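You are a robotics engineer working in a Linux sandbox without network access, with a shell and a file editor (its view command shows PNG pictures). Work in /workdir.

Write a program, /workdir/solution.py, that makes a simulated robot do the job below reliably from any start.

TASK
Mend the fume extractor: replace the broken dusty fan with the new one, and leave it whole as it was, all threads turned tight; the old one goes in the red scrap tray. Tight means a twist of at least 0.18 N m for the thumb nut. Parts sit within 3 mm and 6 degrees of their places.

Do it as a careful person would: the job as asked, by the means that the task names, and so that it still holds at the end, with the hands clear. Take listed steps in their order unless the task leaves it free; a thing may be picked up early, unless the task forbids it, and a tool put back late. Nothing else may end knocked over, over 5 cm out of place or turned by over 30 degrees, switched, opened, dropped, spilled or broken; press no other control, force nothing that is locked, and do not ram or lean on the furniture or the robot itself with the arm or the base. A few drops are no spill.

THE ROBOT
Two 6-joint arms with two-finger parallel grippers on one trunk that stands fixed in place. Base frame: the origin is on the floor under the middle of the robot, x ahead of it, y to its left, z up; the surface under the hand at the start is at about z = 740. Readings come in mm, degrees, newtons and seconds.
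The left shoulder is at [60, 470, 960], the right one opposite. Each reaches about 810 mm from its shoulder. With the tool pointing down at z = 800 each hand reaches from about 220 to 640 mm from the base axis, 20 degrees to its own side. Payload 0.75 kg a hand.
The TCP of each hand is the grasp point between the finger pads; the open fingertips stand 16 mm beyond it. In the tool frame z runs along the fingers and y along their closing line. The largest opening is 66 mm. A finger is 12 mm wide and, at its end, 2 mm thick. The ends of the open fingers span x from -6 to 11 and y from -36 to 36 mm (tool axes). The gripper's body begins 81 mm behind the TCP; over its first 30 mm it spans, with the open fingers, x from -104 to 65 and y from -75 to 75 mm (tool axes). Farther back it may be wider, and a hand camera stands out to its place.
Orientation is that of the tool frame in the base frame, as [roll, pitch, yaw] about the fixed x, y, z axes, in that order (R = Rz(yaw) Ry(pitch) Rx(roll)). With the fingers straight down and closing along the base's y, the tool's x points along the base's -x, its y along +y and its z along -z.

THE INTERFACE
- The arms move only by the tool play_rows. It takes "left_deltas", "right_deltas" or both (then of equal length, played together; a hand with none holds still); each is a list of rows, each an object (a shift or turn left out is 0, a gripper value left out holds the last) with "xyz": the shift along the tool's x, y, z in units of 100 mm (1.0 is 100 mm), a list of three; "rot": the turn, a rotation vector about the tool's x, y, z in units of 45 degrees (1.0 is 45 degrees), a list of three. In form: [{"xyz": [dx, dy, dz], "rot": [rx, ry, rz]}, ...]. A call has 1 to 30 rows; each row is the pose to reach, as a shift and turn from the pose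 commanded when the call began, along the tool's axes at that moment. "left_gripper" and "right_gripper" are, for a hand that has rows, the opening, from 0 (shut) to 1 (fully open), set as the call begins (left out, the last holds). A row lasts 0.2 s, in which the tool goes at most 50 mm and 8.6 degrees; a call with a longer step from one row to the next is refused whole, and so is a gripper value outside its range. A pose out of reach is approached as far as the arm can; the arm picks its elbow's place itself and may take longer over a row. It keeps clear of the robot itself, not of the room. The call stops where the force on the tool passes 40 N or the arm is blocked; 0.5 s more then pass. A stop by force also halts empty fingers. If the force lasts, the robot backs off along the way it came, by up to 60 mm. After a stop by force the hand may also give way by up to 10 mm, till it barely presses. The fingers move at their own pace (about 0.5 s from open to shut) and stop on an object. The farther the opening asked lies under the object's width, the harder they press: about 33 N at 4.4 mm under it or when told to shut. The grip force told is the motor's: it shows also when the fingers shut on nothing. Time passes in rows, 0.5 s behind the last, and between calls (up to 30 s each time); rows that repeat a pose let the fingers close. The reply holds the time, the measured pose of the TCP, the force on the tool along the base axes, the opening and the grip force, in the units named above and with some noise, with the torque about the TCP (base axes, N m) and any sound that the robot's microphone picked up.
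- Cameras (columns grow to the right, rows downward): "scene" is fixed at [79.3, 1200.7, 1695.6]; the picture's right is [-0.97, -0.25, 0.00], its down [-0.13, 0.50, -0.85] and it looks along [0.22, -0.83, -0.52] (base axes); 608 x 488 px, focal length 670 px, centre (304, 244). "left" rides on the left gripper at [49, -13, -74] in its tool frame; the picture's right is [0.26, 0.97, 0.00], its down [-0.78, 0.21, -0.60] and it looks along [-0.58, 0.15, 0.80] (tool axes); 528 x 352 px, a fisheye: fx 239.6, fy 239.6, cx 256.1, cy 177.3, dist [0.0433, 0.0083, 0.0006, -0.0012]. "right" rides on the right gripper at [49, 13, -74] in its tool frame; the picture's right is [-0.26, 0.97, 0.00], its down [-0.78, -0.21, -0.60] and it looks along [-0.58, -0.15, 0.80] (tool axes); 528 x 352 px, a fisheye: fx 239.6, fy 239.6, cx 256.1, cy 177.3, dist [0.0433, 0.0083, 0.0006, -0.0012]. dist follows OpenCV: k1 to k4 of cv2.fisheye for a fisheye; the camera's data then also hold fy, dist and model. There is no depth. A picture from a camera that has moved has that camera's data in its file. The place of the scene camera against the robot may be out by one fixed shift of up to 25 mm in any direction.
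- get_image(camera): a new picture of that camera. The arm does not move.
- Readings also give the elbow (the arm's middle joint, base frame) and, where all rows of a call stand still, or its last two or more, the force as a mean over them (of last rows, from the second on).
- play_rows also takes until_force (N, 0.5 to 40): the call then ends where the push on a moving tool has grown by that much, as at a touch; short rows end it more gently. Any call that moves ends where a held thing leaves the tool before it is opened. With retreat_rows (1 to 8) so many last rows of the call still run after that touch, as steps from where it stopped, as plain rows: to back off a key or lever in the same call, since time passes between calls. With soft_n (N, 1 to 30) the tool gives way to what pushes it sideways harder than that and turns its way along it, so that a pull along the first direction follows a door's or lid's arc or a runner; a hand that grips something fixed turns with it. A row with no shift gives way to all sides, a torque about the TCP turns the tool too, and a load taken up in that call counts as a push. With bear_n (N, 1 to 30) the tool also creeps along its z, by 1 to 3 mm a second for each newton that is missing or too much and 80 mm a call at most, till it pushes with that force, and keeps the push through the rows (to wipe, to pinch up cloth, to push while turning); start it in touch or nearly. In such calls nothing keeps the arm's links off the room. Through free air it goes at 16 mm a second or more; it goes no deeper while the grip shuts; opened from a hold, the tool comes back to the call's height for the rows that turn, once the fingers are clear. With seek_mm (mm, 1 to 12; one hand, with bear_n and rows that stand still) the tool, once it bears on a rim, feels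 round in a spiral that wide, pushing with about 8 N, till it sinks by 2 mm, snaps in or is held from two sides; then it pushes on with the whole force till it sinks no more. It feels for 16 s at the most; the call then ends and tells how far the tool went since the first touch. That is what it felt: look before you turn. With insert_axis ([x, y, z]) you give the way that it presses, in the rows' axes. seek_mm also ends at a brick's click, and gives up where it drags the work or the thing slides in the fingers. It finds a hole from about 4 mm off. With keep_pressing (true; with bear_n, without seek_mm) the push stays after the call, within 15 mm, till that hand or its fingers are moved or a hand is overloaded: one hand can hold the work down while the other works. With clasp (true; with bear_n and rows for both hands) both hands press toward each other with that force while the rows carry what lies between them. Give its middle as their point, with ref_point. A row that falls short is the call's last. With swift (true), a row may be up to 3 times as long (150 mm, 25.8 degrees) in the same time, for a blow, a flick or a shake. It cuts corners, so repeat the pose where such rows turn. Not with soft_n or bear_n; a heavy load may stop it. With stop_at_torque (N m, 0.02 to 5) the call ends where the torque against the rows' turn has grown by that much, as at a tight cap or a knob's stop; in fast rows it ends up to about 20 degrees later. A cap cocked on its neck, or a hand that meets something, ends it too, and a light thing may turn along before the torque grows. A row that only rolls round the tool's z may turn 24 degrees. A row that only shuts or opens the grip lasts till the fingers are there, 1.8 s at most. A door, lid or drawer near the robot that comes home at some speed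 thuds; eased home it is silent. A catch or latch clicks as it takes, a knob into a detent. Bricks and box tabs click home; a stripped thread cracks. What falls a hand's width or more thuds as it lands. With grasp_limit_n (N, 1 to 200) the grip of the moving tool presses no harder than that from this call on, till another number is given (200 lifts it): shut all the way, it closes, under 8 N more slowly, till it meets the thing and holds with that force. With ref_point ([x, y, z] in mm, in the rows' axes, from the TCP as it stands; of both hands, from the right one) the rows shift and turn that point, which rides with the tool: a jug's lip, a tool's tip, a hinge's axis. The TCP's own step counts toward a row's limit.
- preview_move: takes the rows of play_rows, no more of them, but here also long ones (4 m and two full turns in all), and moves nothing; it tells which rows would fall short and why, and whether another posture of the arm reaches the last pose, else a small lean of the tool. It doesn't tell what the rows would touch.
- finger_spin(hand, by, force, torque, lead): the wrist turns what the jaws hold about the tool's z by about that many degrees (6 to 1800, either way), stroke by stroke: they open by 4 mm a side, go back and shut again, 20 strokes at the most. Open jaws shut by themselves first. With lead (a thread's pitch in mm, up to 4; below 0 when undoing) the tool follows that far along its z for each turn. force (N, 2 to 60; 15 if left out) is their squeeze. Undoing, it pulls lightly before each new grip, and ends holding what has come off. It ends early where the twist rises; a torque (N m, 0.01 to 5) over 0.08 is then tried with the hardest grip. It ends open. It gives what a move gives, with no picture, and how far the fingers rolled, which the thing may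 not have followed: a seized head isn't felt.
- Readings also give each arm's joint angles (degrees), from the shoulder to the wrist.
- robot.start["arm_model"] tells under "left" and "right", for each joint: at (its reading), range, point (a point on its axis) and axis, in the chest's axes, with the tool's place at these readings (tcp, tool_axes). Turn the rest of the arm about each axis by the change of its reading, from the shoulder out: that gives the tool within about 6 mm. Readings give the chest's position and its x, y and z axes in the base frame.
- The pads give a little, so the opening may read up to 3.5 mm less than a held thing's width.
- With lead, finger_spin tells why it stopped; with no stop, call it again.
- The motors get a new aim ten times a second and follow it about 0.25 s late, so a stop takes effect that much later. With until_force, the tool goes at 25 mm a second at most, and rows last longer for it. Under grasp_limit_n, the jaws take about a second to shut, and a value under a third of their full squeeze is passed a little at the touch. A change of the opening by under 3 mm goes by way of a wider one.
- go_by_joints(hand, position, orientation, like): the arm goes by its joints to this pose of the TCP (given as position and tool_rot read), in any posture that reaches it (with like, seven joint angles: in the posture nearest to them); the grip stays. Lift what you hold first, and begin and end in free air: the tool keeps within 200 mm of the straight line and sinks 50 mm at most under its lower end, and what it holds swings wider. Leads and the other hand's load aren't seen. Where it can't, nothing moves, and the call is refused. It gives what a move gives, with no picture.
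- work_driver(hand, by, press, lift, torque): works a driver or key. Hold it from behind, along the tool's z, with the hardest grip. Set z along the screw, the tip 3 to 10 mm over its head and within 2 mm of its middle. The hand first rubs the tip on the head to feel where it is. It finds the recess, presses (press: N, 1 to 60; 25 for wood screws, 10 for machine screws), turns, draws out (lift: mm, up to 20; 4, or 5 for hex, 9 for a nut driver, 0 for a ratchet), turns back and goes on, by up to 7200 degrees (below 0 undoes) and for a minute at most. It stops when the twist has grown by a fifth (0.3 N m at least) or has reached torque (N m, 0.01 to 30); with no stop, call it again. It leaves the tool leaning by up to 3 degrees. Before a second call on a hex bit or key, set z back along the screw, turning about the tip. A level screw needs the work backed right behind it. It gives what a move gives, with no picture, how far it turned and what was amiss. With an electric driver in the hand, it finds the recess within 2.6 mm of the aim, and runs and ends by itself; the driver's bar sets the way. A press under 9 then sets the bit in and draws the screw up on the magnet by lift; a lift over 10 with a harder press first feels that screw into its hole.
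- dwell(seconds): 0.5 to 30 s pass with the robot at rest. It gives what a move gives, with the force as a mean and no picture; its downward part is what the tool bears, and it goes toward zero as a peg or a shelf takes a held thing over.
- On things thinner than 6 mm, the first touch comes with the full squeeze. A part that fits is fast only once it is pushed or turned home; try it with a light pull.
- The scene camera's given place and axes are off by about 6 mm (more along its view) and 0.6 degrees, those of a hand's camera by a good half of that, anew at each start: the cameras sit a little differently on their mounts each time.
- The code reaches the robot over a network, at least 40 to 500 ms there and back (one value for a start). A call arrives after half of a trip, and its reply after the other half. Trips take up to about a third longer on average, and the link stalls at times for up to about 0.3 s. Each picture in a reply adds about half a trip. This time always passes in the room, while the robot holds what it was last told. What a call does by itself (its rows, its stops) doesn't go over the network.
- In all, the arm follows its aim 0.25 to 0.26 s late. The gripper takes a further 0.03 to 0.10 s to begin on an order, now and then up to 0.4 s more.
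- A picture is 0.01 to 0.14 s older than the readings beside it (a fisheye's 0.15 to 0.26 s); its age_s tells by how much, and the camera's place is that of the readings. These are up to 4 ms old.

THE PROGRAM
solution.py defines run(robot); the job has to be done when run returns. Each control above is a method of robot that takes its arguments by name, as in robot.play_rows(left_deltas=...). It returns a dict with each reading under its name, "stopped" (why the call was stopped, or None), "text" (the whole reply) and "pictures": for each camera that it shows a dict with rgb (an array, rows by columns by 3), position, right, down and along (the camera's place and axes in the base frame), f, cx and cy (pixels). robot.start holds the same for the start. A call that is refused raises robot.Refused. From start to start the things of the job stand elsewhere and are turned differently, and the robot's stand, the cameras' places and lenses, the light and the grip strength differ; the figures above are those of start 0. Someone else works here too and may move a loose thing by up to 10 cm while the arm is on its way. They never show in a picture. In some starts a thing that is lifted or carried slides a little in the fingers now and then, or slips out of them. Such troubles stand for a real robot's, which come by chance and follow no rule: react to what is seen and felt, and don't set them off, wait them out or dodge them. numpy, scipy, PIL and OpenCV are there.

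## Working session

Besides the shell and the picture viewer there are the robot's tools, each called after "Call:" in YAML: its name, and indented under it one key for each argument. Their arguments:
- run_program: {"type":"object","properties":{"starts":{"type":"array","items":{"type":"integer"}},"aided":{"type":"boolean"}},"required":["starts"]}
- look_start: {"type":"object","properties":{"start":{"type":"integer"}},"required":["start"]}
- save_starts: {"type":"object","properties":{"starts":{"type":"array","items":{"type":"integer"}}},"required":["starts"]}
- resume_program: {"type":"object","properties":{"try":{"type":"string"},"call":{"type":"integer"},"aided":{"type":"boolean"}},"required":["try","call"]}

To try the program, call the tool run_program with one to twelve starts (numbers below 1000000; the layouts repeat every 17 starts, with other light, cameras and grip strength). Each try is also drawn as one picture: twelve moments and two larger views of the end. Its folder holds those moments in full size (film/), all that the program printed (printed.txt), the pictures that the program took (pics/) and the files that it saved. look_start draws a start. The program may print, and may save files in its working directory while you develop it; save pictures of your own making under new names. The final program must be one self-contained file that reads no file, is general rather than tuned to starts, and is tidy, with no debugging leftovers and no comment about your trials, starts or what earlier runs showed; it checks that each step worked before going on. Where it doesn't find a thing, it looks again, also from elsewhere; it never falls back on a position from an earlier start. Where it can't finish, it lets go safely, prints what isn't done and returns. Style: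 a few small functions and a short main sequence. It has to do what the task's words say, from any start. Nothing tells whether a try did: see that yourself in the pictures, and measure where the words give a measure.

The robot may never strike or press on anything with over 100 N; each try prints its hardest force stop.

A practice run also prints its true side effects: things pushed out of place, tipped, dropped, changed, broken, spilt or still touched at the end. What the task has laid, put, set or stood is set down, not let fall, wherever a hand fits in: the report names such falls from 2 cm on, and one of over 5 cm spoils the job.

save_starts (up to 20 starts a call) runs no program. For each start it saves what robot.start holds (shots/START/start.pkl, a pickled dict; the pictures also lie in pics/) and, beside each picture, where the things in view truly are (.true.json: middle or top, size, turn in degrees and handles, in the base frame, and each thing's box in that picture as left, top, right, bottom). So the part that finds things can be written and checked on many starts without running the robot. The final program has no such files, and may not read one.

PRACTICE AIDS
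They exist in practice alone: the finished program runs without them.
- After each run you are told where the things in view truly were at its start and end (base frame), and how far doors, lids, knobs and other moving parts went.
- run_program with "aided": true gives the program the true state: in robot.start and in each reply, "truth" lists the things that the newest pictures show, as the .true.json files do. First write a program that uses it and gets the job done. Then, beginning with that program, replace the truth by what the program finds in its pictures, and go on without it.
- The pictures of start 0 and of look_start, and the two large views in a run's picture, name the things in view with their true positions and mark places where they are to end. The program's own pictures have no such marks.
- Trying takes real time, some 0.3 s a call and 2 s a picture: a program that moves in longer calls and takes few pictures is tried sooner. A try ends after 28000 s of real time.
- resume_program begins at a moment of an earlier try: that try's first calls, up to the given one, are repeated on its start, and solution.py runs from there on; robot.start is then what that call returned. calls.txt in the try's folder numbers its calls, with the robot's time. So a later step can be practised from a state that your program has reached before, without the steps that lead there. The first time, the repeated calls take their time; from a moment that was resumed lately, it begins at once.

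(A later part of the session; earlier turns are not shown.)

View /tmp/a.png

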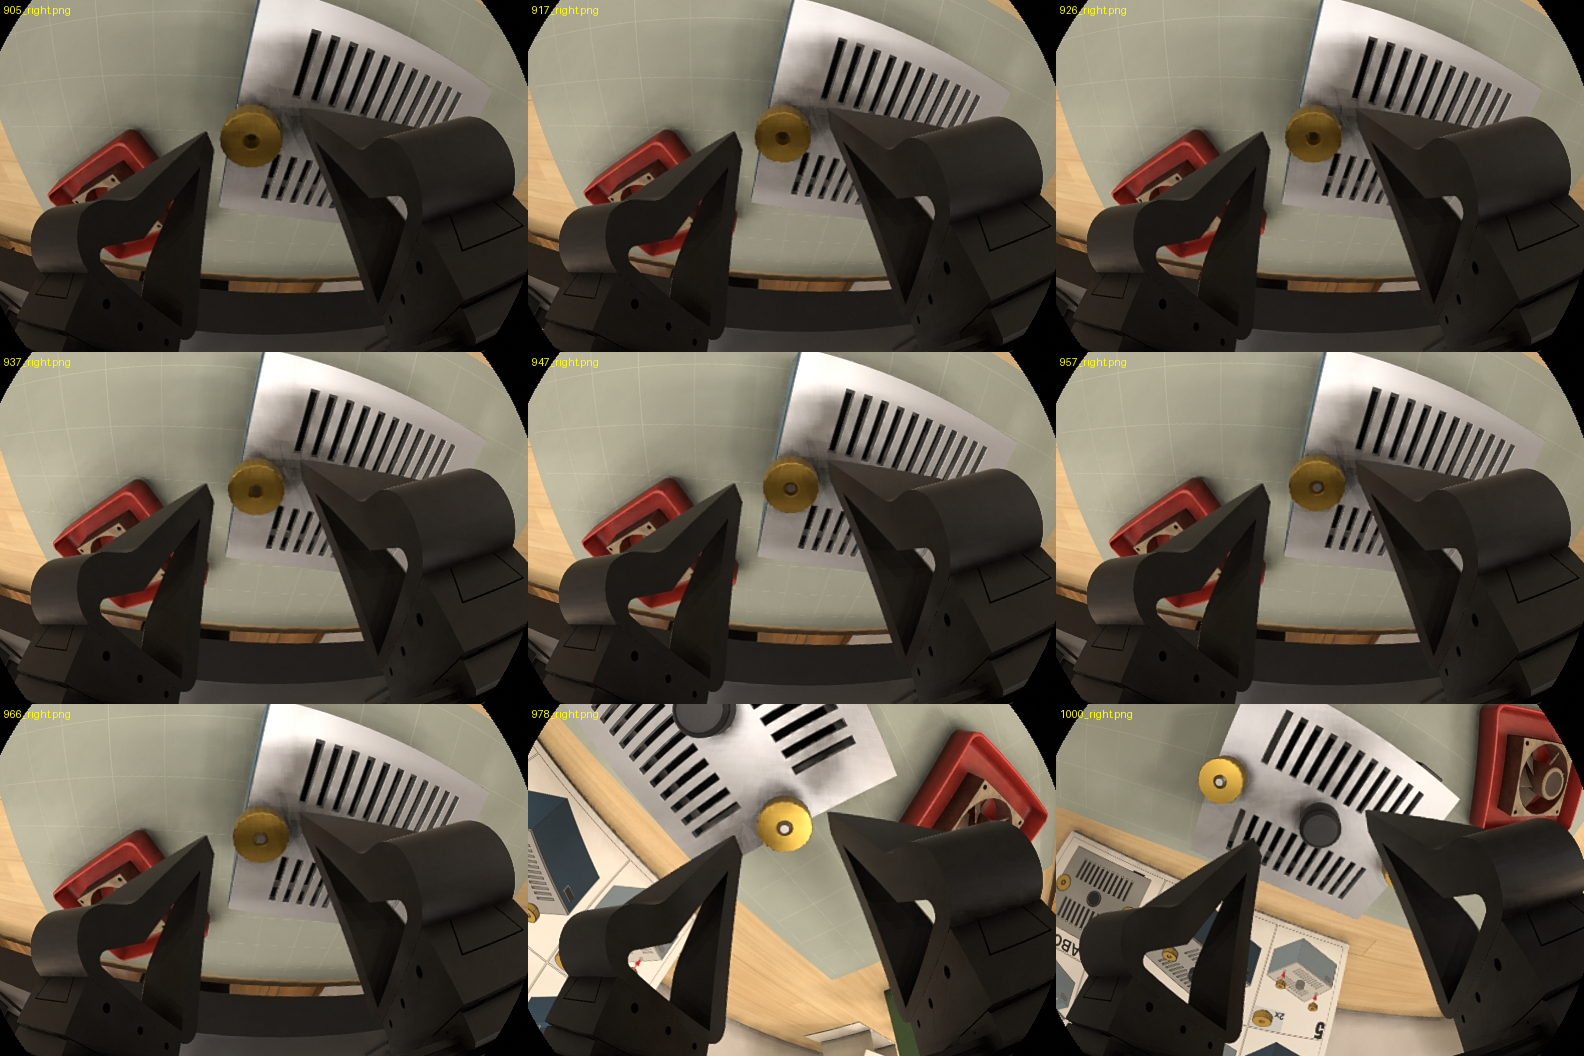

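Call:
run_program:
  starts: [216,217,218,219,220,233,234,235,236,237]

```text
start 216: the program ran to its end; ended at 1219 s after 804 calls; force stops 0; side effects: none; picture: runs/052_start216/film.png
truly, at the start (base frame, mm): extractor housing middle [404.0, -114.0, 789.0], turned -81.0 degrees; new fan middle [461.0, -306.0, 758.0], turned 113.0 degrees; carbon filter middle [404.0, -114.0, 805.0], turned -81.0 degrees; extractor grille middle [404.0, -114.0, 828.0], turned -81.0 degrees; thumb nut middle [394.0, -52.0, 829.0], turned -81.0 degrees; thumb nut middle [414.0, -175.0, 829.0], turned -81.0 degrees; scrap top [406.0, 99.0, 744.0], turned -96.0 degrees; red scrap tray middle [406.0, 99.0, 755.0], turned -96.0 degrees; green plug middle [434.0, 346.0, 746.0], turned -90.0 degrees; leaflet middle [731.0, -117.0, 873.0], turned -84.0 degrees
truly, at the end (base frame, mm): extractor housing middle [399.0, -116.0, 789.0], turned -78.0 degrees; carbon filter middle [399.0, -117.0, 805.0], turned -78.0 degrees; extractor grille middle [400.0, -117.0, 828.0], turned -78.0 degrees; thumb nut middle [387.0, -56.0, 829.0], turned -106.0 degrees; thumb nut middle [412.0, -177.0, 829.0], turned -147.0 degrees; broken dusty fan middle [408.0, 103.0, 762.0], turned -6.0 degrees; scrap top [406.0, 99.0, 744.0], turned -96.0 degrees; yellow plug middle [434.0, 460.0, 746.0], turned -90.0 degrees; green plug middle [434.0, 346.0, 746.0], turned -90.0 degrees
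A thumb nut is tight, at 0.34 N m.
A thumb nut is tight, at 0.35 N m.
The extractor is mended.

start 217: the program ran to its end; ended at 1429 s after 854 calls; force stops 0; side effects: none; picture: runs/052_start217/film.png
truly, at the start (base frame, mm): extractor housing middle [365.0, -137.0, 789.0], turned -68.0 degrees; new fan middle [488.0, -400.0, 758.0], turned -41.0 degrees; carbon filter middle [365.0, -137.0, 805.0], turned -68.0 degrees; extractor grille middle [365.0, -137.0, 828.0], turned -68.0 degrees; thumb nut middle [341.0, -79.0, 829.0], turned -68.0 degrees; thumb nut middle [388.0, -194.0, 829.0], turned -68.0 degrees; scrap top [456.0, 78.0, 744.0], turned -120.0 degrees; red scrap tray middle [456.0, 78.0, 755.0], turned -120.0 degrees; green plug middle [484.0, 396.0, 746.0], turned -90.0 degrees
truly, at the end (base frame, mm): extractor housing middle [363.0, -137.0, 789.0], turned -68.0 degrees; new fan middle [363.0, -137.0, 772.0], turned 22.0 degrees; carbon filter middle [363.0, -137.0, 805.0], turned -68.0 degrees; extractor grille middle [363.0, -138.0, 828.0], turned -68.0 degrees; thumb nut middle [339.0, -80.0, 829.0], turned -91.0 degrees; thumb nut middle [386.0, -195.0, 829.0], turned -103.0 degrees; broken dusty fan middle [456.0, 78.0, 762.0], turned -30.0 degrees; scrap top [456.0, 77.0, 744.0], turned -120.0 degrees; green plug middle [484.0, 396.0, 746.0], turned -90.0 degrees; yellow plug middle [484.0, 510.0, 746.0], turned -90.0 degrees
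Setback: the filter is not where it was.
A thumb nut is tight, at 0.34 N m.
A thumb nut is tight, at 0.25 N m.
The extractor is mended.

start 218: the program ran to its end; ended at 1367 s after 912 calls; force stops 0; side effects: none; picture: runs/052_start218/film.png
truly, at the start (base frame, mm): extractor housing middle [500.0, -86.0, 789.0], turned -92.0 degrees; new fan middle [397.0, -340.0, 758.0], turned 73.0 degrees; carbon filter middle [500.0, -86.0, 805.0], turned -92.0 degrees; extractor grille middle [500.0, -86.0, 828.0], turned -92.0 degrees; thumb nut middle [502.0, -24.0, 829.0], turned -92.0 degrees; thumb nut middle [498.0, -148.0, 829.0], turned -92.0 degrees; scrap top [493.0, 142.0, 744.0], turned -91.0 degrees; red scrap tray middle [493.0, 142.0, 755.0], turned -91.0 degrees; green plug middle [384.0, 396.0, 746.0], turned -90.0 degrees; yellow plug middle [384.0, 510.0, 746.0], turned -90.0 degrees; leaflet middle [700.0, -110.0, 873.0], turned -83.0 degrees
truly, at the end (base frame, mm): extractor housing middle [496.0, -86.0, 789.0], turned -94.0 degrees; carbon filter middle [496.0, -86.0, 805.0], turned -94.0 degrees; extractor grille middle [496.0, -85.0, 828.0], turned -94.0 degrees; thumb nut middle [500.0, -24.0, 829.0], turned -139.0 degrees; thumb nut middle [492.0, -147.0, 829.0], turned -123.0 degrees; broken dusty fan middle [493.0, 141.0, 762.0], turned -1.0 degrees; scrap top [493.0, 142.0, 744.0], turned -91.0 degrees; green plug middle [384.0, 396.0, 746.0], turned -90.0 degrees
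Setback: the filter is not where it was.
A thumb nut is tight, at 0.38 N m.
A thumb nut is tight, at 0.36 N m.
The extractor is mended.

start 219: the program ran to its end; ended at 1330 s after 837 calls; force stops 0; side effects: none; picture: runs/052_start219/film.png
truly, at the start (base frame, mm): extractor housing middle [457.0, -225.0, 789.0], turned -79.0 degrees; new fan middle [406.0, -412.0, 758.0], turned -25.0 degrees; carbon filter middle [457.0, -225.0, 805.0], turned -79.0 degrees; extractor grille middle [457.0, -225.0, 828.0], turned -79.0 degrees; thumb nut middle [445.0, -164.0, 829.0], turned -79.0 degrees; thumb nut middle [468.0, -286.0, 829.0], turned -79.0 degrees; scrap top [455.0, 125.0, 744.0], turned -73.0 degrees; red scrap tray middle [455.0, 125.0, 755.0], turned -73.0 degrees; green plug middle [484.0, 346.0, 746.0], turned -90.0 degrees; leaflet middle [690.0, -277.0, 873.0], turned -90.0 degrees
truly, at the end (base frame, mm): extractor housing middle [452.0, -226.0, 789.0], turned -79.0 degrees; carbon filter middle [453.0, -226.0, 805.0], turned -79.0 degrees; extractor grille middle [453.0, -227.0, 828.0], turned -79.0 degrees; thumb nut middle [441.0, -166.0, 829.0], turned -108.0 degrees; thumb nut middle [464.0, -287.0, 829.0], turned -124.0 degrees; broken dusty fan middle [458.0, 127.0, 762.0], turned -73.0 degrees; scrap top [455.0, 125.0, 744.0], turned -73.0 degrees; yellow plug middle [484.0, 460.0, 746.0], turned -90.0 degrees; green plug middle [484.0, 346.0, 746.0], turned -90.0 degrees
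A thumb nut is tight, at 0.29 N m.
A thumb nut is tight, at 0.28 N m.
The extractor is mended.

start 220: the program ran to its end; ended at 920 s after 556 calls; force stops 0; side effects: none; picture: runs/052_start220/film.png
truly, at the start (base frame, mm): extractor housing middle [320.0, -270.0, 789.0], turned -48.0 degrees; new fan middle [400.0, -507.0, 758.0], turned -71.0 degrees; carbon filter middle [320.0, -270.0, 805.0], turned -48.0 degrees; extractor grille middle [320.0, -270.0, 828.0], turned -48.0 degrees; thumb nut middle [278.0, -224.0, 829.0], turned -48.0 degrees; thumb nut middle [361.0, -316.0, 829.0], turned -48.0 degrees; scrap top [318.0, -29.0, 744.0], turned 57.0 degrees; yellow plug middle [334.0, 410.0, 746.0], turned -90.0 degrees; wiring chart middle [644.0, 590.0, 906.0], turned -90.0 degrees; green plug middle [334.0, 296.0, 746.0], turned -90.0 degrees
truly, at the end (base frame, mm): extractor housing middle [319.0, -271.0, 789.0], turned -49.0 degrees; new fan middle [516.0, -430.0, 758.0], turned -175.0 degrees; carbon filter middle [556.0, -515.0, 752.0], turned 2.0 degrees; extractor grille middle [293.0, -659.0, 750.0], turned -120.0 degrees; thumb nut middle [485.0, -649.0, 747.0], turned -123.0 degrees; thumb nut middle [273.0, -464.0, 747.0], turned -60.0 degrees; broken dusty fan middle [314.0, -22.0, 762.0], turned -34.0 degrees; scrap top [318.0, -29.0, 744.0], turned 57.0 degrees; yellow plug middle [334.0, 410.0, 746.0], turned -90.0 degrees; green plug middle [334.0, 296.0, 746.0], turned -90.0 degrees; safety goggles middle [680.0, -667.0, 777.0], turned -105.0 degrees; wiring chart middle [644.0, 590.0, 906.0], turned -90.0 degrees
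Setback: the new fan slipped out of the fingers.
Setback: the new fan was not found.
Setback: the new fan was not found.
Setback: the new fan was not found.
Setback: the new fan was not found.
Setback: the new fan was not found.
Could not fit the new fan: the new fan was not found. Not done: fit the new fan; fit the filter; fit the grille; fit a thumb nut; tighten a thumb nut; fit a thumb nut; tighten a thumb nut; leave the extractor in its place; draw the hand back.

start 233: the program ran to its end; ended at 1679 s after 911 calls; force stops 0; side effects: none; picture: runs/052_start233/film.png
truly, at the start (base frame, mm): extractor housing middle [404.0, -114.0, 789.0], turned -81.0 degrees; new fan middle [461.0, -306.0, 758.0], turned 113.0 degrees; carbon filter middle [404.0, -114.0, 805.0], turned -81.0 degrees; extractor grille middle [404.0, -114.0, 828.0], turned -81.0 degrees; thumb nut middle [394.0, -52.0, 829.0], turned -81.0 degrees; thumb nut middle [414.0, -175.0, 829.0], turned -81.0 degrees; scrap top [406.0, 99.0, 744.0], turned -96.0 degrees; red scrap tray middle [406.0, 99.0, 755.0], turned -96.0 degrees; green plug middle [434.0, 346.0, 746.0], turned -90.0 degrees; leaflet middle [731.0, -117.0, 873.0], turned -84.0 degrees
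truly, at the end (base frame, mm): extractor housing middle [402.0, -116.0, 789.0], turned -82.0 degrees; carbon filter middle [402.0, -115.0, 805.0], turned -82.0 degrees; extractor grille middle [402.0, -115.0, 828.0], turned -82.0 degrees; thumb nut middle [393.0, -55.0, 829.0], turned -108.0 degrees; thumb nut middle [410.0, -177.0, 829.0], turned -104.0 degrees; broken dusty fan middle [408.0, 101.0, 762.0], turned -6.0 degrees; scrap top [406.0, 99.0, 744.0], turned -96.0 degrees; yellow plug middle [434.0, 460.0, 746.0], turned -90.0 degrees; green plug middle [434.0, 346.0, 746.0], turned -90.0 degrees
Setback: the thumb nut slipped out of the fingers.
A thumb nut is tight, at 0.33 N m.
A thumb nut is tight, at 0.28 N m.
The extractor is mended.

start 234: the program ran to its end; ended at 1561 s after 854 calls; force stops 0; side effects: none; picture: runs/052_start234/film.png
truly, at the start (base frame, mm): extractor housing middle [365.0, -137.0, 789.0], turned -68.0 degrees; new fan middle [488.0, -399.0, 758.0], turned -41.0 degrees; carbon filter middle [365.0, -137.0, 805.0], turned -68.0 degrees; extractor grille middle [365.0, -137.0, 828.0], turned -68.0 degrees; thumb nut middle [341.0, -79.0, 829.0], turned -68.0 degrees; thumb nut middle [388.0, -194.0, 829.0], turned -68.0 degrees; scrap top [456.0, 78.0, 744.0], turned -120.0 degrees; red scrap tray middle [456.0, 78.0, 755.0], turned -120.0 degrees; green plug middle [484.0, 396.0, 746.0], turned -90.0 degrees
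truly, at the end (base frame, mm): extractor housing middle [360.0, -137.0, 789.0], turned -71.0 degrees; new fan middle [361.0, -137.0, 772.0], turned 19.0 degrees; carbon filter middle [361.0, -137.0, 805.0], turned -71.0 degrees; extractor grille middle [361.0, -137.0, 828.0], turned -71.0 degrees; thumb nut middle [340.0, -79.0, 829.0], turned -76.0 degrees; thumb nut middle [381.0, -196.0, 829.0], turned -88.0 degrees; broken dusty fan middle [455.0, 78.0, 762.0], turned -31.0 degrees; scrap top [456.0, 78.0, 744.0], turned -120.0 degrees
Setback: the new fan is not where it was.
A thumb nut is tight, at 0.32 N m.
A thumb nut is tight, at 0.36 N m.
The extractor is mended.

start 235: the program ran to its end; ended at 1320 s after 896 calls; force stops 0; side effects: none; picture: runs/052_start235/film.png
truly, at the start (base frame, mm): extractor housing middle [500.0, -86.0, 789.0], turned -92.0 degrees; new fan middle [397.0, -340.0, 758.0], turned 73.0 degrees; carbon filter middle [500.0, -86.0, 805.0], turned -92.0 degrees; extractor grille middle [500.0, -86.0, 828.0], turned -92.0 degrees; thumb nut middle [502.0, -24.0, 829.0], turned -92.0 degrees; thumb nut middle [498.0, -148.0, 829.0], turned -92.0 degrees; scrap top [493.0, 142.0, 744.0], turned -91.0 degrees; red scrap tray middle [493.0, 142.0, 755.0], turned -91.0 degrees; green plug middle [384.0, 396.0, 746.0], turned -90.0 degrees
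truly, at the end (base frame, mm): extractor housing middle [498.0, -85.0, 789.0], turned -92.0 degrees; carbon filter middle [498.0, -86.0, 805.0], turned -92.0 degrees; extractor grille middle [499.0, -85.0, 828.0], turned -92.0 degrees; thumb nut middle [500.0, -23.0, 829.0], turned -171.0 degrees; thumb nut middle [496.0, -147.0, 829.0], turned -119.0 degrees; broken dusty fan middle [494.0, 142.0, 762.0], turned 0.0 degrees; scrap top [493.0, 142.0, 744.0], turned -91.0 degrees; green plug middle [384.0, 396.0, 746.0], turned -90.0 degrees; yellow plug middle [384.0, 510.0, 746.0], turned -90.0 degrees
Setback: the new fan is not where it was.
A thumb nut is tight, at 0.39 N m.
A thumb nut is tight, at 0.42 N m.
The extractor is mended.

start 236: the program ran to its end; ended at 1386 s after 886 calls; force stops 0; side effects: none; picture: runs/052_start236/film.png
truly, at the start (base frame, mm): extractor housing middle [457.0, -225.0, 789.0], turned -79.0 degrees; new fan middle [406.0, -412.0, 758.0], turned -25.0 degrees; carbon filter middle [457.0, -225.0, 805.0], turned -79.0 degrees; extractor grille middle [457.0, -225.0, 828.0], turned -79.0 degrees; thumb nut middle [445.0, -164.0, 829.0], turned -79.0 degrees; thumb nut middle [468.0, -286.0, 829.0], turned -79.0 degrees; scrap top [455.0, 125.0, 744.0], turned -73.0 degrees; red scrap tray middle [455.0, 125.0, 755.0], turned -73.0 degrees
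truly, at the end (base frame, mm): extractor housing middle [453.0, -226.0, 789.0], turned -79.0 degrees; carbon filter middle [453.0, -225.0, 805.0], turned -79.0 degrees; extractor grille middle [452.0, -226.0, 828.0], turned -78.0 degrees; thumb nut middle [440.0, -165.0, 829.0], turned -103.0 degrees; thumb nut middle [465.0, -287.0, 829.0], turned -126.0 degrees; broken dusty fan middle [452.0, 126.0, 762.0], turned -71.0 degrees; scrap top [455.0, 125.0, 744.0], turned -73.0 degrees; green plug middle [484.0, 346.0, 746.0], turned -90.0 degrees
A thumb nut is tight, at 0.43 N m.
Setback: the fingers missed the thumb nut.
A thumb nut is tight, at 0.42 N m.
The extractor is mended.

start 237: the program ran to its end; ended at 1381 s after 804 calls; force stops 0; side effects: none; picture: runs/052_start237/film.png
truly, at the start (base frame, mm): extractor housing middle [320.0, -270.0, 789.0], turned -48.0 degrees; new fan middle [400.0, -507.0, 758.0], turned -71.0 degrees; carbon filter middle [320.0, -270.0, 805.0], turned -48.0 degrees; extractor grille middle [320.0, -270.0, 828.0], turned -48.0 degrees; thumb nut middle [278.0, -224.0, 829.0], turned -48.0 degrees; thumb nut middle [361.0, -316.0, 829.0], turned -48.0 degrees; scrap top [318.0, -29.0, 744.0], turned 57.0 degrees; yellow plug middle [334.0, 410.0, 746.0], turned -90.0 degrees; wiring chart middle [644.0, 590.0, 906.0], turned -90.0 degrees; green plug middle [334.0, 296.0, 746.0], turned -90.0 degrees
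truly, at the end (base frame, mm): extractor housing middle [319.0, -272.0, 789.0], turned -49.0 degrees; carbon filter middle [319.0, -271.0, 805.0], turned -49.0 degrees; extractor grille middle [319.0, -272.0, 828.0], turned -49.0 degrees; thumb nut middle [278.0, -225.0, 829.0], turned -96.0 degrees; thumb nut middle [359.0, -318.0, 829.0], turned -76.0 degrees; broken dusty fan middle [318.0, -29.0, 762.0], turned -33.0 degrees; scrap top [318.0, -29.0, 744.0], turned 57.0 degrees; yellow plug middle [334.0, 410.0, 746.0], turned -90.0 degrees; green plug middle [334.0, 296.0, 746.0], turned -90.0 degrees; wiring chart middle [644.0, 590.0, 906.0], turned -90.0 degrees
A thumb nut is tight, at 0.33 N m.
A thumb nut is tight, at 0.25 N m.
The extractor is mended.
```

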